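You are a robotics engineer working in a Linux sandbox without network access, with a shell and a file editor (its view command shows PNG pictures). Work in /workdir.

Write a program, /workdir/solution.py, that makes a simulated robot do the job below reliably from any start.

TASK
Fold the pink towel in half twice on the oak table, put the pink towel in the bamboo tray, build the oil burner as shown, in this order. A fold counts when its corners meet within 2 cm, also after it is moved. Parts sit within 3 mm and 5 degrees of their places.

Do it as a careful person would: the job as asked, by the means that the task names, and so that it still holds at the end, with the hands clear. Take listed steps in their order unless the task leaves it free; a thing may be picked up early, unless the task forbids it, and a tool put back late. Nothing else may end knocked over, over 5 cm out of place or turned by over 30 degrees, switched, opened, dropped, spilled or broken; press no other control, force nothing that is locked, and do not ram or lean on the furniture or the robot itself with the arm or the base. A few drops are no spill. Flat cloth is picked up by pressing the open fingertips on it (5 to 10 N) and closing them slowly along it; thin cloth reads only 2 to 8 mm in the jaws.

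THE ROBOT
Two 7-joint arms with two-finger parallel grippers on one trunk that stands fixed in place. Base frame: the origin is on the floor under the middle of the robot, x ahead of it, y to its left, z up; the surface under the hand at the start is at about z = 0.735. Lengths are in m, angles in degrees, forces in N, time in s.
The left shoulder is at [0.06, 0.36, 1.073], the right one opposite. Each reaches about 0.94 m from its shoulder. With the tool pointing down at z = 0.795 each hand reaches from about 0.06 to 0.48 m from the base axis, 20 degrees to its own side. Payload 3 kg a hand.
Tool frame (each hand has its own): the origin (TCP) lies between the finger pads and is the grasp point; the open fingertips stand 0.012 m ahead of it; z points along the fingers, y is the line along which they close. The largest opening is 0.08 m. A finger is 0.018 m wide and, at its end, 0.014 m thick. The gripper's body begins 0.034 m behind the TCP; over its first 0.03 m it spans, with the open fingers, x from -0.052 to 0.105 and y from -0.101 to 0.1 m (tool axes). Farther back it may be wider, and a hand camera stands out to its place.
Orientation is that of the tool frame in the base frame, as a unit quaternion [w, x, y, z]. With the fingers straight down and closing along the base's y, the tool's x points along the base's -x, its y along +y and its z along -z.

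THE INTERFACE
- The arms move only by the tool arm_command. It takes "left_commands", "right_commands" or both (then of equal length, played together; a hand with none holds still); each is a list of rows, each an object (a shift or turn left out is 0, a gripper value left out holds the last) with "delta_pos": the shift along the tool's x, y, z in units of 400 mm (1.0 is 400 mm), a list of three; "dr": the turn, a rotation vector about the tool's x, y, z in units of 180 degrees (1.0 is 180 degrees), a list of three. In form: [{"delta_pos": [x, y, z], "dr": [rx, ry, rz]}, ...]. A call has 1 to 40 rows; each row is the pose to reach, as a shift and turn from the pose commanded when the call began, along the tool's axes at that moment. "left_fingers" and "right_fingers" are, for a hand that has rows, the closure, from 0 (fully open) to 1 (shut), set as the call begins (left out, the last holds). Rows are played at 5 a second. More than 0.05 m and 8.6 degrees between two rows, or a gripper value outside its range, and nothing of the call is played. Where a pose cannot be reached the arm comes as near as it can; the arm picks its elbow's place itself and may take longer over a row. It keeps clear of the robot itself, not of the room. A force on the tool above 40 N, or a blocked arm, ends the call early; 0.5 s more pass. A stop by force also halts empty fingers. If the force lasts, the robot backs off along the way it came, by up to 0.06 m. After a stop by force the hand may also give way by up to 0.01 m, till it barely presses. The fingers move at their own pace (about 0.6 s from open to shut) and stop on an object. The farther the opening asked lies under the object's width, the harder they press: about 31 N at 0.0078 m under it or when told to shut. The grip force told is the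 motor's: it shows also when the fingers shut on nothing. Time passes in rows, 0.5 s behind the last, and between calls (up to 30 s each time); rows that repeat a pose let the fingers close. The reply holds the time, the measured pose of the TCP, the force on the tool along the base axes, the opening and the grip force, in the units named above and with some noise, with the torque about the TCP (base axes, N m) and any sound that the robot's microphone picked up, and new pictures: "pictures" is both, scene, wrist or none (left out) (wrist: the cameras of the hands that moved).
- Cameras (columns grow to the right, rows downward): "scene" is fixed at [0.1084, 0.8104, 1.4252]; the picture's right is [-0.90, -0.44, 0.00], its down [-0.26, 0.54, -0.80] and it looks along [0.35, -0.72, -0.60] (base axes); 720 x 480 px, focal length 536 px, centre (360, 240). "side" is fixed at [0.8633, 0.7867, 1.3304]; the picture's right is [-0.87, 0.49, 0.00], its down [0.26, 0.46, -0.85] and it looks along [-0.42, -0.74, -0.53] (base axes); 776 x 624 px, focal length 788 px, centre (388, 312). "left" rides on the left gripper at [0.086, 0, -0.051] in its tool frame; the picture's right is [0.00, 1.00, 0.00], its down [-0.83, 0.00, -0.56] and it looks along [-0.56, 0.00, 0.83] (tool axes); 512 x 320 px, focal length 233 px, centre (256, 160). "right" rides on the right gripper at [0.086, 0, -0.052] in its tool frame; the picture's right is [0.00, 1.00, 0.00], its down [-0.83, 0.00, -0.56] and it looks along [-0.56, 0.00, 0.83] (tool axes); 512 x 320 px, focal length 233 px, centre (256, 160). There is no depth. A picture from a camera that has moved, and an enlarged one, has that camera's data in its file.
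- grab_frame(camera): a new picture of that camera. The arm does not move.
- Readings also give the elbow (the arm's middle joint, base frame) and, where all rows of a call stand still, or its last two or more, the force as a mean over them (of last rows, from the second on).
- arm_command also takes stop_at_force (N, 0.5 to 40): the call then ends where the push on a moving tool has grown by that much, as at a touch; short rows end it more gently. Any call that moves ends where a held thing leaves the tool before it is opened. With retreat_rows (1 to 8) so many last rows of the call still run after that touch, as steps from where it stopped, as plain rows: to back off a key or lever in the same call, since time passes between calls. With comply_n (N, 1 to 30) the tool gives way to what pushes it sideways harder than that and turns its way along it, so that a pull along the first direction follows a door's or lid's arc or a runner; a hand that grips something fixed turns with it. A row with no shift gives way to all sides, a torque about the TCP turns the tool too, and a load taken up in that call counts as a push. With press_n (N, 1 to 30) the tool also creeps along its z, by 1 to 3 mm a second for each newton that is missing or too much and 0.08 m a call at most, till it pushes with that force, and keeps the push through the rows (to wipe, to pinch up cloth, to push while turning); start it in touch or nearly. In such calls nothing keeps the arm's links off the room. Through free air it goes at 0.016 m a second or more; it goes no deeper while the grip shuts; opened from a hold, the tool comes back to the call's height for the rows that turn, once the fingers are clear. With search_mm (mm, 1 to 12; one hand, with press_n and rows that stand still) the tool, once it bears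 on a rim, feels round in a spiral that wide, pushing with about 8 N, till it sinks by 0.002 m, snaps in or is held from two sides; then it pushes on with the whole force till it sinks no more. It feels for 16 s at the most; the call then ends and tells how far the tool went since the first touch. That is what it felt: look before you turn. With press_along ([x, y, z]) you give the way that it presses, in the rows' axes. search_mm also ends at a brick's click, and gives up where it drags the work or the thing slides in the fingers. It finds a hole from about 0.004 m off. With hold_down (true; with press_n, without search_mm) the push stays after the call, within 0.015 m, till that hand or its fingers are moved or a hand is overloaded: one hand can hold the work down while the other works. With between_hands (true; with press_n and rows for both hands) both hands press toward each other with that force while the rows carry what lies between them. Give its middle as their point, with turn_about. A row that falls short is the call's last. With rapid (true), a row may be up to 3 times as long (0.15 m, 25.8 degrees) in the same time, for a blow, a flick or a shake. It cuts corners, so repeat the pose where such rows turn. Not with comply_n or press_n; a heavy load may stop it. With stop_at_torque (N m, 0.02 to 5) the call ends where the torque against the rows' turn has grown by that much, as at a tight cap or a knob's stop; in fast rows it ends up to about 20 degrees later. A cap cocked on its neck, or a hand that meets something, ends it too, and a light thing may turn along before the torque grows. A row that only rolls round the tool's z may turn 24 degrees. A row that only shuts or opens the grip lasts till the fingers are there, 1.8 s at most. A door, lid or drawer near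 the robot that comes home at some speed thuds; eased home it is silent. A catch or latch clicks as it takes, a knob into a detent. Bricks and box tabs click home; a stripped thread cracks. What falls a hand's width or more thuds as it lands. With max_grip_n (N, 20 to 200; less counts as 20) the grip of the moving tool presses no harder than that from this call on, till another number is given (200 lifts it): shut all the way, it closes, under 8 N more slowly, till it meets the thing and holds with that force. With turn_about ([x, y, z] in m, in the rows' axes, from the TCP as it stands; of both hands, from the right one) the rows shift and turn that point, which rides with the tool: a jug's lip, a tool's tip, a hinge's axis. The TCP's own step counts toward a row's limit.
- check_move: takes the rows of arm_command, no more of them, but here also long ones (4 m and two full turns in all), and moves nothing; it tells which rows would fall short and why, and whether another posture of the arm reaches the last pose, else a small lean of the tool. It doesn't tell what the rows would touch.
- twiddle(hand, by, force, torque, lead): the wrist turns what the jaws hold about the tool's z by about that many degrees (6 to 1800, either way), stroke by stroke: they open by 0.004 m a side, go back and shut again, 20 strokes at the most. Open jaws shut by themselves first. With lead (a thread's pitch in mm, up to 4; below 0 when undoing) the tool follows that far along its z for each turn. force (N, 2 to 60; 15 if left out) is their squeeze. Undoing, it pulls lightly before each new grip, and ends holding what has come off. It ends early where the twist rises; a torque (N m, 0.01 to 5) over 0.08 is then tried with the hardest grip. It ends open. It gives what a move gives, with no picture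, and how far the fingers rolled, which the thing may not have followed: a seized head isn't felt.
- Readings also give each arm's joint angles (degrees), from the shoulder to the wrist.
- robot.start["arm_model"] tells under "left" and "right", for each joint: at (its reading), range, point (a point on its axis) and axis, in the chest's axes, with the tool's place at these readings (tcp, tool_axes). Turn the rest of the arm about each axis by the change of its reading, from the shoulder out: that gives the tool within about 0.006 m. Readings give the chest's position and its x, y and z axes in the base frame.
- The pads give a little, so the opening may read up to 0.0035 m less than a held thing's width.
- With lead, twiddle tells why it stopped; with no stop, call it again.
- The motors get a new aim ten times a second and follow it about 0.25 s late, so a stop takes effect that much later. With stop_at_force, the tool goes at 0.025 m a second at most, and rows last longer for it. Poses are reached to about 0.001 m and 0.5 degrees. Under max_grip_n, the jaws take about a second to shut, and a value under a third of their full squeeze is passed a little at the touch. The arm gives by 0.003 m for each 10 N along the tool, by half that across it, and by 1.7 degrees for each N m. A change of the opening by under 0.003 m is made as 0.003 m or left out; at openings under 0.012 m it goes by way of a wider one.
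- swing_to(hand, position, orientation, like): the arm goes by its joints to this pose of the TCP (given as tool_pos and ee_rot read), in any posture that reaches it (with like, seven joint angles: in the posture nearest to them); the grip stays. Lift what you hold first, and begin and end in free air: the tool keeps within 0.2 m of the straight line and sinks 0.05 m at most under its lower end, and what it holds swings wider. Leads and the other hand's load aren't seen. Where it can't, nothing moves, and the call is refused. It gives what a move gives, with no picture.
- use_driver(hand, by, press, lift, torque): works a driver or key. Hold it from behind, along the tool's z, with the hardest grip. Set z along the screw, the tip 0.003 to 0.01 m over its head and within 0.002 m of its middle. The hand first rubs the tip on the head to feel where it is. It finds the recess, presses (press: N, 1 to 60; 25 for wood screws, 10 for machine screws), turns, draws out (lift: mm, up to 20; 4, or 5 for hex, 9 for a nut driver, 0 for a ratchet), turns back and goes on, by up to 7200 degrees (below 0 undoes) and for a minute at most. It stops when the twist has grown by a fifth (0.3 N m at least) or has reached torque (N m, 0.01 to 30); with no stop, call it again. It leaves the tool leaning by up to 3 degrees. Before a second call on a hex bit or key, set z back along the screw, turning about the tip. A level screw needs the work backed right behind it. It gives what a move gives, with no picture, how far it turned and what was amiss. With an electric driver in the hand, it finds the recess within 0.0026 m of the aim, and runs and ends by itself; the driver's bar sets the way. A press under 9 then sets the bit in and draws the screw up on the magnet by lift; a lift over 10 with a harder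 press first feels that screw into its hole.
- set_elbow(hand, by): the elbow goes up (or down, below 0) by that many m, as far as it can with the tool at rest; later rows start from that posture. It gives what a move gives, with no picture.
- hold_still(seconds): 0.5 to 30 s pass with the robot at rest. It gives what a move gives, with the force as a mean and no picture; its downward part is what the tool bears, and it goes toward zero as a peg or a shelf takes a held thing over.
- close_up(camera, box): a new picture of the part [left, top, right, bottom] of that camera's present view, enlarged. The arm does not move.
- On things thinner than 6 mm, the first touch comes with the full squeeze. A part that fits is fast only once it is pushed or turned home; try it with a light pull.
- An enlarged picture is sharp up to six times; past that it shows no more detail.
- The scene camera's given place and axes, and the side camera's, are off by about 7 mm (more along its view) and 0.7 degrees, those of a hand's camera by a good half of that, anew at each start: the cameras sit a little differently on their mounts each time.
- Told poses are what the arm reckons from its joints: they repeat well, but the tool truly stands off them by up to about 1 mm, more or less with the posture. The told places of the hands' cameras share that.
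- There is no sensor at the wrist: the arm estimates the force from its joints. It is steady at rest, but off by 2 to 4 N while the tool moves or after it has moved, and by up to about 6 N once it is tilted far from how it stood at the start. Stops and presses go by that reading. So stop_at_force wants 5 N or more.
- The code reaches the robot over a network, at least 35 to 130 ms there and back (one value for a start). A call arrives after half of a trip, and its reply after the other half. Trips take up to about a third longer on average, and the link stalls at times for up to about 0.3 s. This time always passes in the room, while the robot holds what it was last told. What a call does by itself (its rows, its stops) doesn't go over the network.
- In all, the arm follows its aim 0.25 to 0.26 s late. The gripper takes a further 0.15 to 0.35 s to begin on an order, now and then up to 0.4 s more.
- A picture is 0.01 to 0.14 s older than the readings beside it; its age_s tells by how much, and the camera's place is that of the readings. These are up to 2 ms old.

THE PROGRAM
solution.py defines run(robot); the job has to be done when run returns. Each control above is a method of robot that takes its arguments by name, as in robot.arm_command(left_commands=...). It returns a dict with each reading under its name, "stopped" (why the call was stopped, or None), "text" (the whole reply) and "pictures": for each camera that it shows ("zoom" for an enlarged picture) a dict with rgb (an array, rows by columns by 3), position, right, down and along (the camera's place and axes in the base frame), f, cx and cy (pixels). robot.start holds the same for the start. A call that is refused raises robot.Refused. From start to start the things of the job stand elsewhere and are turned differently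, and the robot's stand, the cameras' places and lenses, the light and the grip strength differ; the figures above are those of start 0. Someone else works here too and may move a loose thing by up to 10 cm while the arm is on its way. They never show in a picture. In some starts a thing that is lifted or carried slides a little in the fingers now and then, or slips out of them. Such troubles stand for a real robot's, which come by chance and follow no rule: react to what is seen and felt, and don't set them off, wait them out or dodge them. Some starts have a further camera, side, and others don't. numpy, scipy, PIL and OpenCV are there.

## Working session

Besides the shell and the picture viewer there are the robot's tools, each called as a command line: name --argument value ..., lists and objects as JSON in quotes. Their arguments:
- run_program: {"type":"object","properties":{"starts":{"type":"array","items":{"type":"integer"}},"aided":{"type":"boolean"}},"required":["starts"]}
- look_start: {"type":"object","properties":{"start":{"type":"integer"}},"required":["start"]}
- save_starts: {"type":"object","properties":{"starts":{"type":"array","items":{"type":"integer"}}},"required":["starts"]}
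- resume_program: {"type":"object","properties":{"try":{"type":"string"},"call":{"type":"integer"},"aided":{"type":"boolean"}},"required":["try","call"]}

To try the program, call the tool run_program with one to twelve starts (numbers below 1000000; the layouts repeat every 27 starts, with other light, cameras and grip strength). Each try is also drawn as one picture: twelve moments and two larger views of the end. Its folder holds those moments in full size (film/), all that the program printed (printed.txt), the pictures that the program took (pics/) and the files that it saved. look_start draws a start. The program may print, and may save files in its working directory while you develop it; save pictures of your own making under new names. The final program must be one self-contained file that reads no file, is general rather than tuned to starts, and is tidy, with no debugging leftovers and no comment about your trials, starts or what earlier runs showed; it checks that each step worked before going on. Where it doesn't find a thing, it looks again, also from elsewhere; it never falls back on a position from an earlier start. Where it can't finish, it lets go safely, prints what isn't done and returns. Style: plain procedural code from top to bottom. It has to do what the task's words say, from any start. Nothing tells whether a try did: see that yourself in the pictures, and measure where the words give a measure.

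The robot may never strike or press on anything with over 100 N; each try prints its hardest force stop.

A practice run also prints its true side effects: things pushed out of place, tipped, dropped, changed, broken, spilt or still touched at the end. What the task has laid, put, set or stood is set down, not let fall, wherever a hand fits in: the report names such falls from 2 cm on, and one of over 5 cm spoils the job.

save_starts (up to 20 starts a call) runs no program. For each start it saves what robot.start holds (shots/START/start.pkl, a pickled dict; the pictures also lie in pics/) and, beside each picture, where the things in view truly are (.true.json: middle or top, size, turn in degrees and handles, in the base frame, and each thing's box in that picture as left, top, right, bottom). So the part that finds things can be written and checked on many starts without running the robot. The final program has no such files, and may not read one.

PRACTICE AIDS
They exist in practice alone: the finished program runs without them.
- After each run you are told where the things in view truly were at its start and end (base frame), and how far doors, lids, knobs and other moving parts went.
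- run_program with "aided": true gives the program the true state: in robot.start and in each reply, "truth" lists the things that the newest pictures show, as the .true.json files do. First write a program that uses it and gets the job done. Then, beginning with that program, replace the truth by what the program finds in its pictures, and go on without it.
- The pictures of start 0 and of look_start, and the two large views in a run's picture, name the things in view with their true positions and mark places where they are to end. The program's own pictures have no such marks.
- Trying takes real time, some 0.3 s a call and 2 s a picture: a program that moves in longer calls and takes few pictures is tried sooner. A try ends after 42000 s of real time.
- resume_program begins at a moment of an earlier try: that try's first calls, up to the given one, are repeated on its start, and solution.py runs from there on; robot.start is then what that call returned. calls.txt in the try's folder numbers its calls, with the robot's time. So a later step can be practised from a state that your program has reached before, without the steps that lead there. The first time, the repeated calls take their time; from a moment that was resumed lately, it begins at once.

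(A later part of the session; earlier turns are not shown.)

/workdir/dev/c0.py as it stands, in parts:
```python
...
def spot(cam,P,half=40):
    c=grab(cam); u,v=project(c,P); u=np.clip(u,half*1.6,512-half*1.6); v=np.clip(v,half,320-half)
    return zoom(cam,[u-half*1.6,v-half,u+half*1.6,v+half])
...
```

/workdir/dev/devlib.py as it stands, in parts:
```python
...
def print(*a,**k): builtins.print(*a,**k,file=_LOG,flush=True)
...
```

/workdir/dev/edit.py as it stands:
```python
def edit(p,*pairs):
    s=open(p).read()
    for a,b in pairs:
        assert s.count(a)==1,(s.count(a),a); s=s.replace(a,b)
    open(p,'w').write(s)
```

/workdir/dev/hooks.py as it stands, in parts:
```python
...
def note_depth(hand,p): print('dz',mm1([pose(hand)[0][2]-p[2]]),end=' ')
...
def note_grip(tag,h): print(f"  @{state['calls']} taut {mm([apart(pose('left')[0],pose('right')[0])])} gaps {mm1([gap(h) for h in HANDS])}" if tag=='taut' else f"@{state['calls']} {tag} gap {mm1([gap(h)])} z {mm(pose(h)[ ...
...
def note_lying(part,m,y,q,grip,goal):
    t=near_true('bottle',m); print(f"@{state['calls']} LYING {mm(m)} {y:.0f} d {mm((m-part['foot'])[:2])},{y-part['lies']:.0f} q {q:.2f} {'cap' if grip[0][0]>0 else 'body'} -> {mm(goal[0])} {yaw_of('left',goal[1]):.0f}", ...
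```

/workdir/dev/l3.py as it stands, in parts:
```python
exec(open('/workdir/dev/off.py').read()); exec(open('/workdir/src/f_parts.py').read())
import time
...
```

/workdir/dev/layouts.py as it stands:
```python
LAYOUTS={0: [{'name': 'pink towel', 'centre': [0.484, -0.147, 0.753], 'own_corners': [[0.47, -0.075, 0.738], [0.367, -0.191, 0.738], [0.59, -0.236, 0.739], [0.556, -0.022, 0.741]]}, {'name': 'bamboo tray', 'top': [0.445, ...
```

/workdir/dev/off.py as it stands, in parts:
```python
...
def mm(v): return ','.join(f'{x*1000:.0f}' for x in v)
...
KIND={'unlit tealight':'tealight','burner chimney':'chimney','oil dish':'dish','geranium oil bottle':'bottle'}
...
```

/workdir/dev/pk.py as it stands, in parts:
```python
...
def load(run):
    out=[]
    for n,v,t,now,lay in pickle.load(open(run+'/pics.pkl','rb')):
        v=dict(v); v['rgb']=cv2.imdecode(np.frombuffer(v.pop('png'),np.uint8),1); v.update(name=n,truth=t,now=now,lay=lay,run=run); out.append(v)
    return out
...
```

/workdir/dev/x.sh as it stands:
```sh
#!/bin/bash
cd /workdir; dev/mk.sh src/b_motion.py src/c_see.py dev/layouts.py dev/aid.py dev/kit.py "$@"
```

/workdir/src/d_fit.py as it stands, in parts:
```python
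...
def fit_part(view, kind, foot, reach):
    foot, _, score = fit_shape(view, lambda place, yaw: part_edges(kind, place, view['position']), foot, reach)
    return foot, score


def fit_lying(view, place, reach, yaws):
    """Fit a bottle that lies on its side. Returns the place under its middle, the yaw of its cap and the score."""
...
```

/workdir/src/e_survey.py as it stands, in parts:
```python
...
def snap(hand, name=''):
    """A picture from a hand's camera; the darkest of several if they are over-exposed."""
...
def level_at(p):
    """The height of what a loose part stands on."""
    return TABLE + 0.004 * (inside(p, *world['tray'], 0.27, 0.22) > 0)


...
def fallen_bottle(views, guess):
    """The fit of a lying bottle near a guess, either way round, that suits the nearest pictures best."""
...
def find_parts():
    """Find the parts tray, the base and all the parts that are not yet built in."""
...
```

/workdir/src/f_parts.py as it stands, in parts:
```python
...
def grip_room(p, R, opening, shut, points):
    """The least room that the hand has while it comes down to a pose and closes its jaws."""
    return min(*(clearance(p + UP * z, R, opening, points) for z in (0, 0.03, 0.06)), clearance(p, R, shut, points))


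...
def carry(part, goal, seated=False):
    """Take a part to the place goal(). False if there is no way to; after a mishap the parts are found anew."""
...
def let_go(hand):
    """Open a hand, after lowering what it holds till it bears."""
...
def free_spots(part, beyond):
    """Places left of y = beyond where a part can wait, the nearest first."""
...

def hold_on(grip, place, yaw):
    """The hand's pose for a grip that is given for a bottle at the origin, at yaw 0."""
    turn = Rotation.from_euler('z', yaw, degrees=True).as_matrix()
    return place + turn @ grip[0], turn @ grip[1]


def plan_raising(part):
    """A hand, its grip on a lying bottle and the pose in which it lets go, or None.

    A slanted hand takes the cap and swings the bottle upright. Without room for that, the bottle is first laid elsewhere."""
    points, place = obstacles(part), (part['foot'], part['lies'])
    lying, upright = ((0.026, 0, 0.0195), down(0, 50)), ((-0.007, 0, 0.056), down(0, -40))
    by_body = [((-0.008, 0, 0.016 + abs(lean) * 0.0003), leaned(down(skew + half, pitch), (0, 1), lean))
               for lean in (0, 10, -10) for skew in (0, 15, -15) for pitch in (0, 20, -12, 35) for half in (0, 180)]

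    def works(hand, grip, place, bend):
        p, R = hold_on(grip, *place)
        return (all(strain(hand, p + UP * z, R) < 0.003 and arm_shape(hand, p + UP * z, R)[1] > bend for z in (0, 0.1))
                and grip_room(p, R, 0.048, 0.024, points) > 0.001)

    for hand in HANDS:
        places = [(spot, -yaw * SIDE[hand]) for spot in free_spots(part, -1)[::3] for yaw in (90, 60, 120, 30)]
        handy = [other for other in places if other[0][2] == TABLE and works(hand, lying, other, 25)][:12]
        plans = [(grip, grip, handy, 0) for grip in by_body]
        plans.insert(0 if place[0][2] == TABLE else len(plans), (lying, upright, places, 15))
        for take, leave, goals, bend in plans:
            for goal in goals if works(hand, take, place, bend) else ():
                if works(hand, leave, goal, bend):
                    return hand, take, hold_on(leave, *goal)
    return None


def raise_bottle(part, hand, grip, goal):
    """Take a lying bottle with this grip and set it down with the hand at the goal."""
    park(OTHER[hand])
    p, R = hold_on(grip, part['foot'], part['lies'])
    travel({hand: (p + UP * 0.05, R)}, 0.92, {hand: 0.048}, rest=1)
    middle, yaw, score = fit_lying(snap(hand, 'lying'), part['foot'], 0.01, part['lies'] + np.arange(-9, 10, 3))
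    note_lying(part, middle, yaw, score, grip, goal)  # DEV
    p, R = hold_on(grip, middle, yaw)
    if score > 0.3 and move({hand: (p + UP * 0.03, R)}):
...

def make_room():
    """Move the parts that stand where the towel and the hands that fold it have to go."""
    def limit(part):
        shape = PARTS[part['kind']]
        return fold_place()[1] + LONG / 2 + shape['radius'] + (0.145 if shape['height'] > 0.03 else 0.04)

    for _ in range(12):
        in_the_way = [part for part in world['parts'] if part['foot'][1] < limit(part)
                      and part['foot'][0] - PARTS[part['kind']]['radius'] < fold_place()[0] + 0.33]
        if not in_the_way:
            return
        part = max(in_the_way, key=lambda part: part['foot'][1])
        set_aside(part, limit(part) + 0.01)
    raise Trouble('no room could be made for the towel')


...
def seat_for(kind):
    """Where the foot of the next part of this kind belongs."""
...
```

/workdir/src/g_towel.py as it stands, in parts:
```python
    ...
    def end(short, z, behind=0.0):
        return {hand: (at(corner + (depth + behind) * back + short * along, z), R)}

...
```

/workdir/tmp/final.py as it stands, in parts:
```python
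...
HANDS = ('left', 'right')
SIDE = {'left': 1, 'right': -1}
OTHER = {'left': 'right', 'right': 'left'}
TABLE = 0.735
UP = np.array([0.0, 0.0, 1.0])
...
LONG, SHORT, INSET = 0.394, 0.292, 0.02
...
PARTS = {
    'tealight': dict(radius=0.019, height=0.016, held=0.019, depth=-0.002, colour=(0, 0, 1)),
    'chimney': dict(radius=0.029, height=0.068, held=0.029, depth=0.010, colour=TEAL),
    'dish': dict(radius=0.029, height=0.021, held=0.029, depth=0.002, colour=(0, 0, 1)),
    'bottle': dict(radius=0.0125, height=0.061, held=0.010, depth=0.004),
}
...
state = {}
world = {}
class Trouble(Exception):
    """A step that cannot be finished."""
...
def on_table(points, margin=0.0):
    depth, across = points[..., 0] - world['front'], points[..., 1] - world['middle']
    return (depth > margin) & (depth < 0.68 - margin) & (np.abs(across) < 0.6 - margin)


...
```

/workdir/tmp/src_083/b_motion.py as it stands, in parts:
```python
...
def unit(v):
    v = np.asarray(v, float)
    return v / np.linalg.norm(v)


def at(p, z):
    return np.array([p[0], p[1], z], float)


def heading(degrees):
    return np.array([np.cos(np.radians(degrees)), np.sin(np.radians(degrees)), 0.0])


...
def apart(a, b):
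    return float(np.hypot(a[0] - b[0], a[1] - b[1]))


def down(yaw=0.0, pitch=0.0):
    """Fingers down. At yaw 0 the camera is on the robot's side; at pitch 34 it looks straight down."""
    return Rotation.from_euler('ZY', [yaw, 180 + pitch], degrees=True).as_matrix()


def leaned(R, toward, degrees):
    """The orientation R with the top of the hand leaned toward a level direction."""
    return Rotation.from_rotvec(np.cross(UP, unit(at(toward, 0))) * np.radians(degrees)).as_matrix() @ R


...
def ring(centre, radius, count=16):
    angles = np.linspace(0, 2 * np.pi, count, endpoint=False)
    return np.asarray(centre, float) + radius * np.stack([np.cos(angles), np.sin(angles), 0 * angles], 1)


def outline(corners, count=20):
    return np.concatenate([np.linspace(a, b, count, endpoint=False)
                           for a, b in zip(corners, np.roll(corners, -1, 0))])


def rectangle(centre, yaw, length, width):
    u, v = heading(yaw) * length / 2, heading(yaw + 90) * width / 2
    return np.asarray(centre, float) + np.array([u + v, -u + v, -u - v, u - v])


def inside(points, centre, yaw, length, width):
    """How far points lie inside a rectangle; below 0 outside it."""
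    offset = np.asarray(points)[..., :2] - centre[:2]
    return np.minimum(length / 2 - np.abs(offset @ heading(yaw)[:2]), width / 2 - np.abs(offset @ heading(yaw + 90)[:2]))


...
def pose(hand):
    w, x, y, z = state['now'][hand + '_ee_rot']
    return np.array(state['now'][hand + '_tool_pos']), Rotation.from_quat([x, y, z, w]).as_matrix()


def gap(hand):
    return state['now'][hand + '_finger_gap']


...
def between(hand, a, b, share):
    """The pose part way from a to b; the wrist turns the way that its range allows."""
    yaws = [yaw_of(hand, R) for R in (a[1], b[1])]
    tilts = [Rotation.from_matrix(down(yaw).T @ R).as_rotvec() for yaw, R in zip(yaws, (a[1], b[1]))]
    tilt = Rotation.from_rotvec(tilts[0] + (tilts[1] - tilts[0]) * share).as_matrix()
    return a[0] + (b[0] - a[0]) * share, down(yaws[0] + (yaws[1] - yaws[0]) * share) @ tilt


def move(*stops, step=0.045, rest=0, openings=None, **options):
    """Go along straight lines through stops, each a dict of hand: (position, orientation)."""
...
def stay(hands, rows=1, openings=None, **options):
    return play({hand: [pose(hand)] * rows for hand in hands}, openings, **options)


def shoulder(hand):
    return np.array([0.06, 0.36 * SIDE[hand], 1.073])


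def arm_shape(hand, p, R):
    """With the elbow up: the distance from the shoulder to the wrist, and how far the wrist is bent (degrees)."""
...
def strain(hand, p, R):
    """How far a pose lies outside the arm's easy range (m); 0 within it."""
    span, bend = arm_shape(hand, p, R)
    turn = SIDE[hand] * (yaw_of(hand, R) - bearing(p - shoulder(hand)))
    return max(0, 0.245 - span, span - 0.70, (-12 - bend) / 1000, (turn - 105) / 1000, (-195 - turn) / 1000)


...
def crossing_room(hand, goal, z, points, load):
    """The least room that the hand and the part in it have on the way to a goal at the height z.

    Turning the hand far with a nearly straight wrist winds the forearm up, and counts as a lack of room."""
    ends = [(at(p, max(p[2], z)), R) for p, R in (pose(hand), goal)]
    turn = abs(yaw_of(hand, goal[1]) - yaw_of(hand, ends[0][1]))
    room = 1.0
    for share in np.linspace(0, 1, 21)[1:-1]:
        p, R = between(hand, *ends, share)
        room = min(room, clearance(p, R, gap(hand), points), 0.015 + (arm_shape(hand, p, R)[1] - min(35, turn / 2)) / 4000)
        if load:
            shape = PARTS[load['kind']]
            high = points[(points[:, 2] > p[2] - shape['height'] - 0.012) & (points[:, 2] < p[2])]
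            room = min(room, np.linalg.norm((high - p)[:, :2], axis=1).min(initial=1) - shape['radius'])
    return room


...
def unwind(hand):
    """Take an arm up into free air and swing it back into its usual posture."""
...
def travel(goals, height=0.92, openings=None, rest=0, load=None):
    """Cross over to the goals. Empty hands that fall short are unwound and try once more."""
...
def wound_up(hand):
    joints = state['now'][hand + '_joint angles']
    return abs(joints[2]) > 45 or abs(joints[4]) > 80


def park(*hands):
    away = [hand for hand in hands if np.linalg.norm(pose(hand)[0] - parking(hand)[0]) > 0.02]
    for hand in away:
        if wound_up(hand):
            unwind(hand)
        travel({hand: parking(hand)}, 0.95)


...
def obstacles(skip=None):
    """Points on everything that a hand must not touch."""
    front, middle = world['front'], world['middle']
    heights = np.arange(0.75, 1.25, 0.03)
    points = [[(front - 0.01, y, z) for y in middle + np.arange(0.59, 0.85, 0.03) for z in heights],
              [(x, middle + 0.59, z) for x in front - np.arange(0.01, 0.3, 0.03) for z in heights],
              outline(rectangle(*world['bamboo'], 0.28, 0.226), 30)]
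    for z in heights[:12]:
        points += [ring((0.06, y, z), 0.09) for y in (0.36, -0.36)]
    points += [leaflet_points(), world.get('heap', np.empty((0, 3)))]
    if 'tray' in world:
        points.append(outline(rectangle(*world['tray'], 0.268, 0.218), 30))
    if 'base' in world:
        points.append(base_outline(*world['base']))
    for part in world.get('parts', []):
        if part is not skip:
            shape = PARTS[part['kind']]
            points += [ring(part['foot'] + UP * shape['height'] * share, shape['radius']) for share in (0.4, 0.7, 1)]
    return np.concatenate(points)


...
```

View /workdir/runs/084_start4/film.png

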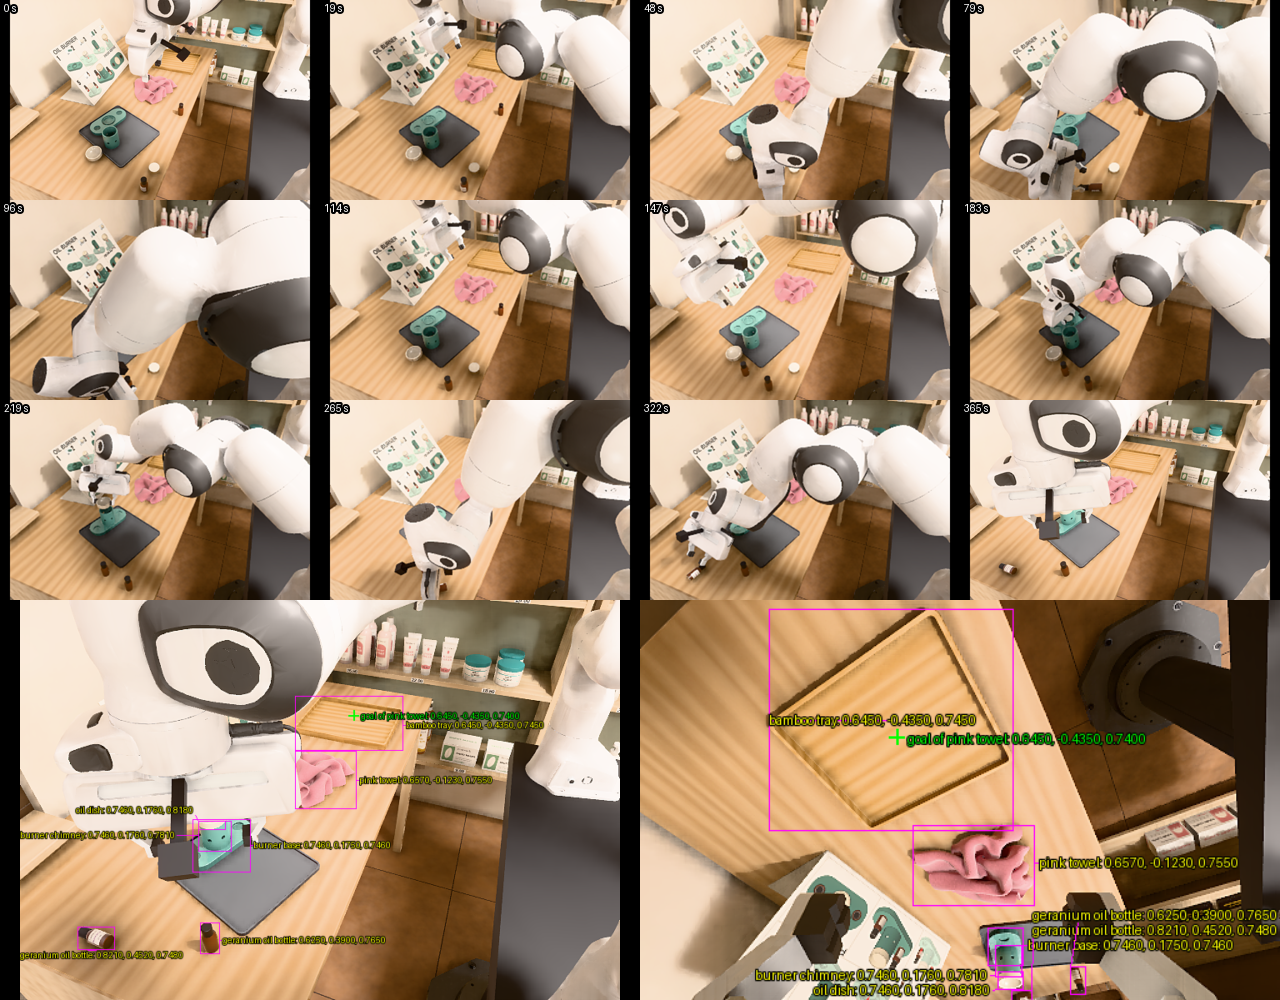

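```bash
cd /workdir && python3 - <<'EOF'
import sys; sys.path.insert(0,'dev')
from edit import edit
import inspect; print(inspect.getsource(edit))
from layouts import LAYOUTS
print(sorted(LAYOUTS)); print(LAYOUTS[3]); print([n for n in LAYOUTS if not any(t['name']=='oil burner leaflet' for t in LAYOUTS[n])])
EOF
sed -n '/^def fit_shape/,/^def part_edges/p' src/d_fit.py; grep -n "def choose_place" -A22 src/g_towel.py; grep -n "def fold_place" -A8 src/g_towel.py
```

```text
def edit(p,*pairs):
    s=open(p).read()
    for a,b in pairs:
        assert s.count(a)==1,(s.count(a),a); s=s.replace(a,b)
    open(p,'w').write(s)

[0, 1, 2, 3, 4, 5, 6, 7, 8, 9, 10, 11, 12, 13, 14, 15, 16, 17, 18, 19, 20, 21, 22, 23, 24, 25, 26]
[{'name': 'pink towel', 'centre': [0.664, -0.053, 0.754], 'own_corners': [[0.632, 0.008, 0.738], [0.572, -0.136, 0.738], [0.796, -0.106, 0.739], [0.701, 0.097, 0.739]]}, {'name': 'bamboo tray', 'top': [0.645, -0.385, 0.74], 'yaw': -90.0}, {'name': 'burner base', 'centre': [0.774, 0.249, 0.746], 'yaw': -126.0, 'foot_top_z': [0.739, 0.753]}, {'name': 'unlit tealight', 'centre': [0.62, 0.436, 0.743], 'yaw': 129.0, 'foot_top_z': [0.735, 0.751]}, {'name': 'burner chimney', 'centre': [0.631, 0.248, 0.773], 'yaw': -55.0, 'foot_top_z': [0.739, 0.807]}, {'name': 'oil dish', 'centre': [0.561, 0.133, 0.746], 'yaw': 68.0, 'foot_top_z': [0.735, 0.758]}, {'name': 'geranium oil bottle', 'centre': [0.709, 0.485, 0.765], 'yaw': -51.0, 'foot_top_z': [0.735, 0.796]}, {'name': 'geranium oil bottle', 'centre': [0.524, 0.521, 0.765], 'yaw': -18.0, 'foot_top_z': [0.735, 0.796]}, {'name': 'burner parts tray', 'centre': [0.708, 0.247, 0.739], 'yaw': -99.0, 'foot_top_z': [0.735, 0.744]}]
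[3, 13, 22]
def fit_shape(view, shape, place, reach, yaws=(0,)):
    """Fit shape(place, yaw) to a picture, within reach of a place. Returns the place, the yaw and the score."""
    image, shifts = tones(view), shift_grid(reach)
    scores = np.array([edge_score(view, image, shape(place, yaw), 1.5, shifts) for yaw in yaws])
    turn, shift = np.unravel_index(np.argmax(scores), scores.shape)
    best, score = climb(lambda x: edge_score(view, image, shape(at(x, place[2]), x[2]), 0.8),
                        at(place + shifts[shift, 0], yaws[turn]), np.array([0.0007, 0.0007, 0.7]))
    return at(best, place[2]), best[2], score


def part_edges(kind, foot, eye):
3:def choose_place():
4-    """Choose where the towel's near hem lies while it is folded: beside the bamboo tray, as near as the arms work with ease.
5-
6-    Its left end comes a little nearer still if that keeps the fingers off the rim of the parts tray."""
7-    middle = world['bamboo'][0][1] + 0.128 + LONG / 2
8-    asides = np.abs([middle + SIDE[hand] * (LONG / 2 - INSET) - shoulder(hand)[1] for hand in HANDS])
9-    ends = np.maximum(world['front'] + 0.025, 0.06 + np.sqrt(np.maximum(0, 0.335 ** 2 - asides ** 2)))
10-    left, right = np.maximum(ends, ends.max() - 0.045)
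11-    left = next((x for x in left - np.arange(0, 0.025, 0.004)
12-                 if inside((x + 0.062, middle + LONG / 2 + 0.02), *world['tray'], 0.27, 0.22) < 0), left)
13-    world['place'] = np.array([(left + right) / 2, middle, TABLE]), bearing((LONG - 2 * INSET, right - left))
14-
15-
16-def fold_place(depth=0.0, aside=0.0, z=TABLE):
17-    """A point behind and to the left of the middle of that hem."""
18-    origin, yaw = world['place']
19-    return at(origin + depth * heading(yaw) + aside * heading(yaw + 90), z)
20-
21-
22-def see_towel(near, distance, name, z=TABLE + 0.003):
23-    """The towel's whole outline, looking from farther off or from elsewhere where need be. The picture is kept."""
24-    for _ in range(4):
25-        state['overview'] = look_at('right', near, distance, name, opening=0.08)
16:def fold_place(depth=0.0, aside=0.0, z=TABLE):
17-    """A point behind and to the left of the middle of that hem."""
18-    origin, yaw = world['place']
19-    return at(origin + depth * heading(yaw) + aside * heading(yaw + 90), z)
20-
21-
22-def see_towel(near, distance, name, z=TABLE + 0.003):
23-    """The towel's whole outline, looking from farther off or from elsewhere where need be. The picture is kept."""
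24-    for _ in range(4):
```

```bash
cd /workdir && cp -r src tmp/src_084 && python3 - <<'EOF'
import sys,re; sys.path.insert(0,'dev')
from edit import edit
s=open('src/f_parts.py').read()
a=s.index('def hold_on'); b=s.index('def make_room')
new='''def hold_on(grip, place, yaw):
    """The hand's pose for a grip (point, orientation, width) that is given for a bottle at the origin, at yaw 0."""
    turn = Rotation.from_euler('z', yaw, degrees=True).as_matrix()
    return place + turn @ grip[0], turn @ grip[1]


def body_grips():
    """The grips that only carry a lying bottle, the best first: across its body, or from end to end."""
    grips = []
    for z, skew, lean in ((0.016, 0, 0), (0.0185, 0, 0), (0.016, 15, 0), (0.016, -15, 0), (0.019, 0, 10), (0.019, 0, -10)):
        for pitch in (0, 20, -12, 35, -25):
            grips += [((-0.008, 0, z), leaned(down(skew + turn, pitch), (0, 1), lean), 0.024) for turn in (0, 180)]
    return grips + [((0, 0, z), down(turn, pitch), 0.06) for z in (0.016, 0.0185) for pitch in (0, 20, -12, 35, -25) for turn in (90, 270)]


def can_hold(hand, grip, place, points, spare=0.0):
    """Whether the hand reaches a bottle at this place and yaw and has room there, with this much to spare."""
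    p, R = hold_on(grip, *place)
    out, bend = spare * unit(at(p - shoulder(hand), 0)), 15 if abs(R[2, 0]) > 0.6 else 0
    return (all(strain(hand, q, R) < 0.003 and arm_shape(hand, q, R)[1] > bend + 600 * spare for q in (p + out, p - out + UP * 0.1))
            and grip_room(p, R, grip[2] + 0.02, grip[2], points) > 0.001 + spare)


def plan_raising(part):
    """A hand, its grip on a lying bottle and the pose in which it lets go, or None.

    A slanted hand takes the cap and swings the bottle upright. Without room for that, the bottle is first laid elsewhere."""
    points, place = obstacles(part), (part['foot'], part['lies'])
    lying, upright = ((0.026, 0, 0.0195), down(0, 50), 0.024), ((-0.007, 0, 0.056), down(0, -40), 0.024)
    spots = [spot for spot in free_spots(part, -1)[::3] if spot[1] < world['middle'] + 0.45]
    for hand in HANDS:
        places = [(spot, -yaw * SIDE[hand]) for spot in spots for yaw in (90, 60, 120, 30)]
        handy = [other for spare in (0.02, 0.008) for other in places
                 if other[0][2] == TABLE and can_hold(hand, lying, other, points, spare)]
        plans = [(grip, grip, handy[:60]) for grip in body_grips()]
        plans.insert(0 if place[0][2] == TABLE else len(plans), (lying, upright, places))
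        for take, leave, goals in plans:
            for goal in goals if can_hold(hand, take, place, points) else ():
                if can_hold(hand, leave, goal, points, 0.004):
                    return hand, take, hold_on(leave, *goal)
    return None


def raise_bottle(part, hand, grip, goal):
    """Take a lying bottle with this grip and set it down with the hand at the goal."""
    park(OTHER[hand])
    p, R = hold_on(grip, part['foot'], part['lies'])
    travel({hand: (p + UP * 0.05, R)}, 0.92, {hand: max(0.048, grip[2] + 0.02)}, rest=1)
    middle, yaw, score = fit_lying(snap(hand, 'lying'), part['foot'], 0.012, part['lies'] + np.arange(-12, 13, 3))
    note_lying(part, middle, yaw, score, grip, goal)  # DEV
    p, R = hold_on(grip, middle, yaw)
    if score > 0.3 and move({hand: (p + UP * 0.03, R)}, openings={hand: grip[2] + 0.02}):
        move({hand: (p, R)}, step=0.004, stop_at_force=8)
        stay([hand], 1, {hand: 0}, max_grip_n=20)
        note_grip('raise', hand)  # DEV
        p, R = goal
        if gap(hand) > 0.014 and travel({hand: (p + UP * 0.015, R)}, 0.85, rest=2, load=part):
            move({hand: (p - UP * 0.006, R)}, step=0.0015, stop_at_force=5)
            note_depth(hand, p)  # DEV
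            stay([hand], 2, {hand: grip[2] + 0.016})
        let_go(hand)
    travel({hand: (at(pose(hand)[0], 0.95), down(-40 * SIDE[hand]))}, 0.95)
    if wound_up(hand):
        unwind(hand)


def clear_round(bottle):
    """Move the nearest standing part away from a lying bottle. False if there is none that can be moved."""
    near = [part for part in world['parts'] if not part['built'] and part['lies'] is None and apart(part['foot'], bottle['foot']) < 0.15]
    for part in sorted(near, key=lambda part: apart(part['foot'], bottle['foot']) - PARTS[part['kind']]['height']):
        spots = [spot for spot in free_spots(part, -1) if apart(spot, bottle['foot']) > 0.17]
        if any(carry(part, lambda: spot) for spot in spots[:40:3]):
            return True
    return False


def take_stock():
    """Find the parts anew, and stand a bottle up again if it has fallen over."""
    for tries_left in range(10, -1, -1):
        find_parts()
        fallen = [part for part in world['parts'] if part['lies'] is not None]
        if not fallen:
            return
        plan = tries_left and plan_raising(fallen[0])
        if plan:
            raise_bottle(fallen[0], *plan)
        elif not (tries_left and clear_round(fallen[0])):
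            break
    raise Trouble('a bottle has fallen over and could not be stood up')


'''
open('src/f_parts.py','w').write(s[:a]+new+s[b:])
edit('src/b_motion.py',
("""        if part is not skip:
            shape = PARTS[part['kind']]
            points += [ring(part['foot'] + UP * shape['height'] * share, shape['radius']) for share in (0.4, 0.7, 1)]
""","""        shape = PARTS[part['kind']]
        if part is not skip and part['lies'] is None:
            points += [ring(part['foot'] + UP * shape['height'] * share, shape['radius']) for share in (0.4, 0.7, 1)]
        elif part is not skip:
            points.append(outline(rectangle(part['foot'] + UP * 0.02, part['lies'], shape['height'], 2 * shape['radius']), 6))
"""),
("""    for share in np.linspace(0, 1, 21)[1:-1]:
        p, R = between(hand, *ends, share)
""","""    room = 0.015 - max(strain(hand, *end) for end in ends) * 3
    for share in np.linspace(0, 1, 21)[1:-1]:
        p, R = between(hand, *ends, share)
"""),
("""    room = 1.0
    room = 0.015""","""    room = 0.015"""))
EOF
cat > dev/l4.py <<'EOF'
exec(open('/workdir/dev/off.py').read()); exec(open('/workdir/src/f_parts.py').read())
import time,collections
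def setup(n,stage):
    L=LAYOUTS[n]; g=lambda name:[t for t in L if t['name']==name]
    b=g('bamboo tray')[0]; b=np.array(b.get('top') or b['centre']); world.clear()
    world.update(bamboo=(at(b,.755),0),front=b[0]-.2,middle=b[1]+.345)
    l=g('oil burner leaflet'); world['leaflet']=(at(l[0]['centre']-.0965*heading(l[0]['yaw']+90),TABLE),l[0]['yaw']+90) if l else (np.array([b[0]+.25,b[1]+.35,TABLE]),0)
    t=g('burner parts tray')[0]; world['tray']=[at(t['centre'],TABLE+.009),t['yaw']]
    t=g('burner base')[0]; world['base']=(at(t['centre'],TABLE+.018),t['yaw'])
    world['parts']=[dict(kind=KIND[t['name']],foot=at(t['centre'],level_at(np.array(t['centre']))),lies=None,built=False) for t in L if t['name'] in KIND]
    if stage:
        for p in world['parts']:
            if p['kind']!='bottle': p.update(foot=seat_for(p['kind']),built=True)
    else:
        c=np.array(g('pink towel')[0]['own_corners']); c=c[spatial.ConvexHull(c[:,:2]).vertices]; e=outline(c)
        h=np.concatenate([e.mean(0)+(e-e.mean(0))*s for s in np.arange(.2,1.01,.1)]); world['heap']=np.concatenate([h+UP*z for z in(.005,.025)])
if __name__=='__main__':
  rng=np.random.default_rng(int(sys.argv[1])); C=collections.Counter(); T=[]
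  for n in range(27):
    for stage in (0,1):
      for k in (0,1):
        setup(n,stage); B=[p for p in world['parts'] if p['kind']=='bottle']
        if k>=len(B): continue
        p=B[k]; f0=p['foot']
        if stage==0 and f0[1]>world['bamboo'][0][1]+.128+LONG+.157: continue
        for _ in range(20):
            yaw=rng.uniform(0,360); f=f0+heading(yaw)*rng.uniform(.01,.05); yaw+=rng.normal()*25; f=at(f,level_at(f)); P=obstacles(p); P=P[P[:,2]<.78]
            if inside(P,f,yaw,.06,.024).max()<0 and on_table(f,.02): break
        p.update(foot=f,lies=yaw); t=time.time(); pl=plan_raising(p); T.append(time.time()-t); tag=''
        if pl is None:
            world['parts']=[q for q in world['parts'] if q is p or q['built'] or apart(q['foot'],f)>.15]; pl=plan_raising(p); tag='cleared '
        r=tag+('none' if pl is None else pl[0][0]+(' cap' if pl[1][0][0]>0 else ' ends' if pl[1][2]>.05 else ' body')); C[stage,r]+=1
        if pl is None: print(n,stage,mm(f),round(yaw),'base',mm([inside(f,*world['base'],.17,.08)]),'rim',mm([inside(f,*world['tray'],.27,.22)]),'r',mm([apart(f,shoulder('left'))]),flush=True)
  print(sorted(C.items()),np.mean(T),max(T))
EOF
(python3 dev/l4.py 1 > tmp/o1.txt 2>&1 & python3 dev/l4.py 2 > tmp/o2.txt 2>&1; wait); cat tmp/o1.txt tmp/o2.txt
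```

```text
0 1 495,283,739 193 base -80 rim 68 r 442
0 1 463,472,735 353 base -143 rim -83 r 419
1 0 425,269,739 307 base -48 rim 49 r 377
1 0 318,210,735 156 base -155 rim -10 r 298
1 1 419,312,739 73 base -54 rim 92 r 362
1 1 371,197,735 342 base -102 rim -23 r 351
2 0 459,50,735 105 base -114 rim -70 r 505
3 1 681,480,735 194 base -171 rim -91 r 633
3 1 496,487,735 214 base -325 rim -137 r 454
4 0 469,54,735 91 base -182 rim -79 r 511
4 1 492,359,735 303 base -261 rim -113 r 432
4 1 487,49,735 56 base -164 rim -78 r 528
5 0 561,112,739 189 base -55 rim 81 r 559
5 1 558,160,739 159 base -68 rim 80 r 537
5 1 438,293,735 205 base -212 rim -65 r 384
6 0 583,82,739 247 base -84 rim 38 r 593
6 0 428,134,735 7 base -211 rim -62 r 432
6 1 565,116,739 147 base -89 rim 60 r 561
6 1 399,140,735 62 base -235 rim -87 r 404
7 1 278,380,735 28 base -195 rim -47 r 219
8 0 667,233,735 256 base -64 rim -72 r 620
8 0 351,225,735 241 base -172 rim -24 r 321
8 1 658,265,735 136 base -55 rim -63 r 605
8 1 336,278,735 52 base -187 rim -39 r 288
9 0 363,153,735 126 base -236 rim -87 r 367
9 0 476,165,739 274 base -123 rim 26 r 460
9 1 338,95,735 191 base -260 rim -112 r 384
9 1 474,221,739 75 base -127 rim 22 r 436
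10 0 387,307,735 22 base -82 rim -38 r 331
10 1 380,275,735 320 base -112 rim -45 r 331
10 1 450,432,739 78 base -100 rim 25 r 397
11 1 364,266,735 268 base -179 rim -37 r 318
11 1 345,72,735 200 base -218 rim -59 r 405
12 0 568,210,739 207 base -81 rim 68 r 530
12 1 415,224,735 206 base -235 rim -86 r 381
12 1 593,191,739 232 base -55 rim 94 r 559
13 1 576,328,739 44 base -109 rim 39 r 517
13 1 486,289,735 35 base -201 rim -53 r 432
14 0 376,344,735 40 base -201 rim -53 r 317
15 1 466,342,735 36 base -245 rim -97 r 407
15 1 670,531,735 55 base -186 rim -125 r 634
16 1 442,355,735 228 base -234 rim -86 r 382
16 1 671,439,739 20 base -63 rim 29 r 616
17 0 520,252,739 62 base -53 rim 95 r 473
17 0 416,53,735 18 base -157 rim -67 r 470
17 1 462,241,739 178 base -111 rim 37 r 419
17 1 443,50,735 23 base -130 rim -70 r 493
18 1 459,500,735 120 base -141 rim -82 r 423
19 1 325,408,735 108 base -267 rim -119 r 269
19 1 508,366,739 -32 base -80 rim 68 r 448
20 0 396,237,735 24 base -234 rim -86 r 358
20 1 577,486,735 0 base -122 rim -62 r 533
20 1 417,208,735 307 base -219 rim -71 r 388
21 0 338,103,735 42 base -185 rim -37 r 378
21 0 709,230,735 325 base -106 rim -114 r 662
21 1 343,112,735 40 base -180 rim -32 r 376
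21 1 646,227,735 193 base -43 rim -51 r 601
22 0 662,131,739 305 base -31 rim 68 r 645
22 1 624,128,739 202 base -70 rim 68 r 610
22 1 550,392,735 136 base -126 rim -67 r 491
23 0 489,-0,735 190 base -160 rim -120 r 560
23 0 570,81,735 41 base -79 rim -39 r 581
23 1 525,6,735 36 base -154 rim -114 r 584
23 1 558,57,735 208 base -103 rim -63 r 583
24 0 575,94,735 277 base -66 rim -30 r 580
24 1 285,203,735 297 base -188 rim -40 r 274
24 1 583,72,735 306 base -88 rim -48 r 597
25 1 322,367,735 266 base -252 rim -105 r 262
25 1 321,452,735 150 base -271 rim -124 r 277
26 1 547,507,735 182 base -210 rim -82 r 509
26 1 629,327,739 5 base -98 rim 50 r 570
[((0, 'cleared l cap'), 1), ((0, 'cleared none'), 23), ((0, 'l cap'), 1), ((0, 'r cap'), 1), ((1, 'cleared l cap'), 1), ((1, 'cleared none'), 48), ((1, 'l cap'), 5)] 0.6369380474090576 1.738501787185669
0 1 541,309,739 84 base -35 rim 77 r 484
0 1 424,452,735 229 base -157 rim -62 r 376
1 0 379,307,739 167 base -94 rim 54 r 324
1 0 300,170,735 213 base -173 rim -50 r 307
1 1 399,303,739 162 base -74 rim 74 r 344
1 1 287,203,735 194 base -186 rim -38 r 276
2 0 442,77,735 166 base -131 rim -43 r 476
2 1 446,453,735 100 base -127 rim -63 r 397
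3 1 675,481,735 158 base -176 rim -92 r 627
3 1 482,538,735 203 base -367 rim -159 r 458
4 0 486,-16,735 284 base -179 rim -140 r 569
4 1 485,400,735 62 base -280 rim -132 r 427
5 0 596,159,739 57 base -30 rim 103 r 573
5 1 560,153,739 192 base -65 rim 83 r 541
5 1 413,333,735 181 base -246 rim -98 r 354
6 0 550,84,739 205 base -114 rim 34 r 562
6 0 407,113,735 391 base -238 rim -89 r 426
6 1 570,96,739 193 base -92 rim 56 r 574
6 1 425,99,735 331 base -226 rim -77 r 449
7 1 270,370,735 68 base -203 rim -55 r 211
8 0 660,265,735 144 base -57 rim -65 r 607
8 0 320,303,735 125 base -203 rim -55 r 266
8 1 698,264,735 29 base -95 rim -103 r 645
9 0 341,132,735 173 base -258 rim -110 r 362
9 0 498,175,739 308 base -101 rim 47 r 475
9 1 410,117,735 371 base -188 rim -40 r 426
9 1 469,241,739 91 base -131 rim 17 r 426
10 0 393,274,735 387 base -107 rim -32 r 344
10 1 390,259,735 306 base -121 rim -35 r 345
10 1 464,463,739 20 base -106 rim 27 r 417
11 0 363,121,735 116 base -195 rim -35 r 386
11 1 369,274,735 204 base -173 rim -32 r 321
11 1 377,73,735 337 base -186 rim -58 r 428
12 0 422,251,735 120 base -232 rim -83 r 378
12 0 626,245,739 33 base -29 rim 100 r 577
12 1 435,221,735 346 base -215 rim -67 r 400
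12 1 609,233,739 107 base -44 rim 105 r 564
13 1 589,308,739 29 base -97 rim 50 r 531
13 1 477,290,735 90 base -210 rim -62 r 423
14 1 334,329,735 190 base -243 rim -95 r 276
15 1 416,307,735 232 base -276 rim -128 r 360
15 1 687,517,735 -21 base -180 rim -119 r 647
16 1 458,399,735 20 base -239 rim -91 r 400
16 1 623,412,739 248 base -95 rim 53 r 565
17 0 480,191,739 180 base -93 rim 55 r 453
17 0 389,29,735 200 base -184 rim -91 r 466
17 1 494,220,739 225 base -79 rim 69 r 456
17 1 409,58,735 36 base -164 rim -62 r 461
18 1 374,480,735 288 base -120 rim -60 r 336
18 1 449,497,735 167 base -138 rim -79 r 412
19 1 369,378,735 2 base -219 rim -71 r 310
19 1 483,379,739 87 base -106 rim 42 r 424
20 0 381,239,735 107 base -248 rim -100 r 343
20 1 559,481,735 -4 base -121 rim -61 r 513
20 1 398,207,735 277 base -238 rim -90 r 371
21 0 317,139,735 145 base -206 rim -58 r 338
21 0 649,250,735 174 base -46 rim -54 r 599
21 1 315,119,735 106 base -208 rim -60 r 351
21 1 659,274,735 85 base -56 rim -64 r 606
22 0 637,146,739 174 base -55 rim 85 r 616
22 1 637,159,739 108 base -54 rim 94 r 611
22 1 553,368,735 186 base -123 rim -42 r 493
23 0 490,32,735 145 base -128 rim -88 r 540
23 0 533,55,735 174 base -105 rim -65 r 563
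23 1 584,23,735 283 base -137 rim -97 r 623
24 0 294,249,735 -22 base -179 rim -31 r 259
24 0 572,77,735 252 base -83 rim -43 r 585
24 1 285,220,735 319 base -188 rim -40 r 265
24 1 598,123,735 37 base -45 rim -53 r 588
25 1 358,405,735 41 base -225 rim -78 r 301
25 1 344,474,735 138 base -254 rim -107 r 306
26 1 587,272,739 255 base -130 rim 18 r 534
[((0, 'cleared l cap'), 1), ((0, 'cleared none'), 25), ((1, 'cleared none'), 47), ((1, 'l cap'), 6), ((1, 'r cap'), 1)] 0.6448843389749527 1.930647850036621
```

```bash
cd /workdir && python3 - <<'EOF'
import sys,re; sys.path.insert(0,'dev')
from edit import edit
edit('src/f_parts.py',("grip_room(p, R, grip[2] + 0.02, grip[2], points) > 0.001 + spare)","grip_room(p + UP * spare, R, grip[2] + 0.02, grip[2], points + UP * spare) > 0.001 + spare)"))
EOF
(python3 dev/l4.py 1 > tmp/o1.txt 2>&1 & python3 dev/l4.py 2 > tmp/o2.txt 2>&1; wait); tail -n 25 tmp/o1.txt tmp/o2.txt
```

```text
==> tmp/o1.txt <==
21 0 709,230,735 325 base -106 rim -114 r 662
[((0, 'cleared l body'), 1), ((0, 'cleared l cap'), 1), ((0, 'cleared none'), 1), ((0, 'cleared r body'), 1), ((0, 'l body'), 16), ((0, 'l cap'), 1), ((0, 'l ends'), 3), ((0, 'r body'), 2), ((1, 'l body'), 46), ((1, 'l cap'), 5), ((1, 'l ends'), 2), ((1, 'r body'), 1)] 0.39370659589767454 1.030411720275879

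==> tmp/o2.txt <==
8 0 320,303,735 125 base -203 rim -55 r 266
21 0 649,250,735 174 base -46 rim -54 r 599
[((0, 'cleared l body'), 4), ((0, 'cleared none'), 2), ((0, 'l body'), 18), ((0, 'r body'), 2), ((1, 'l body'), 45), ((1, 'l cap'), 6), ((1, 'l ends'), 2), ((1, 'r ends'), 1)] 0.40286927223205565 1.1171417236328125
```

```bash
cd /workdir && cat > dev/l5.py <<'EOF'
exec(open('/workdir/dev/off.py').read()); exec(open('/workdir/src/f_parts.py').read())
import pickle
def groups(pat):
  for r in sorted(glob.glob('/workdir/runs/'+pat)):
    V=load(r); G=[]; last=-9
    for i,v in enumerate(V):
        if v['name']!='parts': continue
        if i==last+1 and len(G[-1])<4: G[-1].append(v)
        else: G.append([v])
        last=i; v['next']=V[min(i+1,len(V)-1)]
    for W in G:
        world.clear(); world.update(W[-1]['next']['lay']['world']); state['now']=W[0]['now']
        if 'tray' not in world: continue
        T=[]
        for v in W:
            for t in v['truth'] or []:
                if t['name']=='geranium oil bottle' and all(apart(t['centre'],u['centre'])>.015 for u in T): T.append(t)
        yield r.split('start')[1]+'@%d'%W[-1]['lay']['call'],W,T
if __name__=='__main__':
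  for name,W,T in groups(sys.argv[1]):
    for t in T:
        c=np.array(t['centre']); g=at(c,level_at(c)); F=[fit_part(v,'bottle',g,.012) for v in W]; b=max(F,key=lambda f:f[1])
        cons=[fit_part(v,'bottle',b[0],.004)[1] for v in sorted(W,key=lambda v:apart(v['position'],g))[:3]]
        L=fallen_bottle(W,g)
        print(name,'LIES' if t['tilt']>45 else 'up  ',f'upright max {b[1]:.2f} cons {np.mean(cons):.2f} | lying {L[2]:.2f} err {mm([apart(L[0],c)])}',flush=True)
EOF
(python3 dev/l5.py '084_start[0-4]' > tmp/o1.txt 2>&1 & (python3 dev/l5.py '084_start[5-8]'; python3 dev/l5.py '084_start20?') > tmp/o2.txt 2>&1; wait); cat tmp/o1.txt tmp/o2.txt | grep LIES; cat tmp/o1.txt tmp/o2.txt | grep "up  " | awk '{print $10-$7, $0}' | sort -n -r | head -12;  cat tmp/o1.txt tmp/o2.txt | grep -c "up  "
```

```text
0@33 LIES upright max 0.37 cons 0.25 | lying 0.54 err 4
0@52 LIES upright max 0.29 cons 0.16 | lying 0.45 err 3
0@145 LIES upright max 0.61 cons 0.34 | lying 0.44 err 6
0@156 LIES upright max 0.57 cons 0.33 | lying 0.47 err 2
0@176 LIES upright max 0.57 cons 0.37 | lying 0.44 err 5
0@195 LIES upright max 0.56 cons 0.34 | lying 0.44 err 5
0@207 LIES upright max 0.63 cons 0.38 | lying 0.52 err 3
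0@220 LIES upright max 0.56 cons 0.33 | lying 0.53 err 5
0@233 LIES upright max 0.62 cons 0.37 | lying 0.50 err 4
1@36 LIES upright max 0.22 cons 0.03 | lying 0.52 err 2
1@55 LIES upright max 0.48 cons 0.28 | lying 0.62 err 1
1@190 LIES upright max 0.50 cons 0.23 | lying 0.62 err 3
2@33 LIES upright max 0.36 cons 0.22 | lying 0.52 err 2
3@33 LIES upright max 0.16 cons 0.08 | lying 0.64 err 1
3@53 LIES upright max 0.31 cons 0.21 | lying 0.62 err 3
3@158 LIES upright max 0.41 cons 0.29 | lying 0.57 err 1
3@177 LIES upright max 0.24 cons 0.17 | lying 0.57 err 3
4@33 LIES upright max 0.20 cons 0.14 | lying 0.67 err 3
4@131 LIES upright max 0.31 cons 0.24 | lying 0.63 err 4
4@151 LIES upright max 0.36 cons 0.21 | lying 0.56 err 4
4@170 LIES upright max 0.38 cons 0.25 | lying 0.64 err 4
5@33 LIES upright max 0.38 cons 0.21 | lying 0.49 err 2
5@52 LIES upright max 0.59 cons 0.25 | lying 0.60 err 1
5@161 LIES upright max 0.50 cons 0.30 | lying 0.51 err 1
6@33 LIES upright max 0.35 cons 0.24 | lying 0.59 err 1
6@52 LIES upright max 0.47 cons 0.17 | lying 0.68 err 3
6@161 LIES upright max 0.38 cons 0.21 | lying 0.60 err 3
6@178 LIES upright max 0.42 cons 0.24 | lying 0.63 err 4
6@197 LIES upright max 0.45 cons 0.21 | lying 0.55 err 3
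8@36 LIES upright max 0.23 cons 0.24 | lying 0.49 err 1
8@55 LIES upright max 0.42 cons 0.22 | lying 0.48 err 2
8@74 LIES upright max 0.44 cons 0.24 | lying 0.50 err 2
8@93 LIES upright max 0.46 cons 0.23 | lying 0.49 err 1
8@210 LIES upright max 0.39 cons 0.26 | lying 0.50 err 2
8@229 LIES upright max 0.48 cons 0.19 | lying 0.56 err 2
8@248 LIES upright max 0.50 cons 0.17 | lying 0.59 err 2
205@33 LIES upright max 0.29 cons 0.19 | lying 0.61 err 2
205@52 LIES upright max 0.27 cons 0.19 | lying 0.44 err 7
206@34 LIES upright max 0.44 cons 0.28 | lying 0.58 err 3
206@54 LIES upright max 0.30 cons 0.19 | lying 0.59 err 3
206@74 LIES upright max 0.25 cons 0.14 | lying 0.58 err 2
206@93 LIES upright max 0.23 cons 0.13 | lying 0.59 err 4
206@112 LIES upright max 0.33 cons 0.19 | lying 0.58 err 2
206@129 LIES upright max 0.38 cons 0.22 | lying 0.59 err 2
206@146 LIES upright max 0.27 cons 0.17 | lying 0.56 err 2
208@33 LIES upright max 0.43 cons 0.21 | lying 0.59 err 4
-0.09 205@167 up   upright max 0.76 cons 0.26 | lying 0.17 err 6
-0.12 1@119 up   upright max 0.74 cons 0.31 | lying 0.19 err 3
-0.13 7@18 up   upright max 0.65 cons 0.38 | lying 0.25 err 7
-0.13 1@159 up   upright max 0.74 cons 0.33 | lying 0.20 err 3
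-0.15 8@93 up   upright max 0.70 cons 0.43 | lying 0.28 err 2
-0.15 1@213 up   upright max 0.73 cons 0.34 | lying 0.19 err 2
-0.15 1@190 up   upright max 0.75 cons 0.34 | lying 0.19 err 3
-0.17 7@68 up   upright max 0.62 cons 0.40 | lying 0.23 err 5
-0.17 7@42 up   upright max 0.66 cons 0.39 | lying 0.22 err 6
-0.17 1@248 up   upright max 0.65 cons 0.51 | lying 0.34 err 36
-0.17 0@71 up   upright max 0.64 cons 0.56 | lying 0.39 err 29
-0.18 8@155 up   upright max 0.65 cons 0.51 | lying 0.33 err 29
124
```

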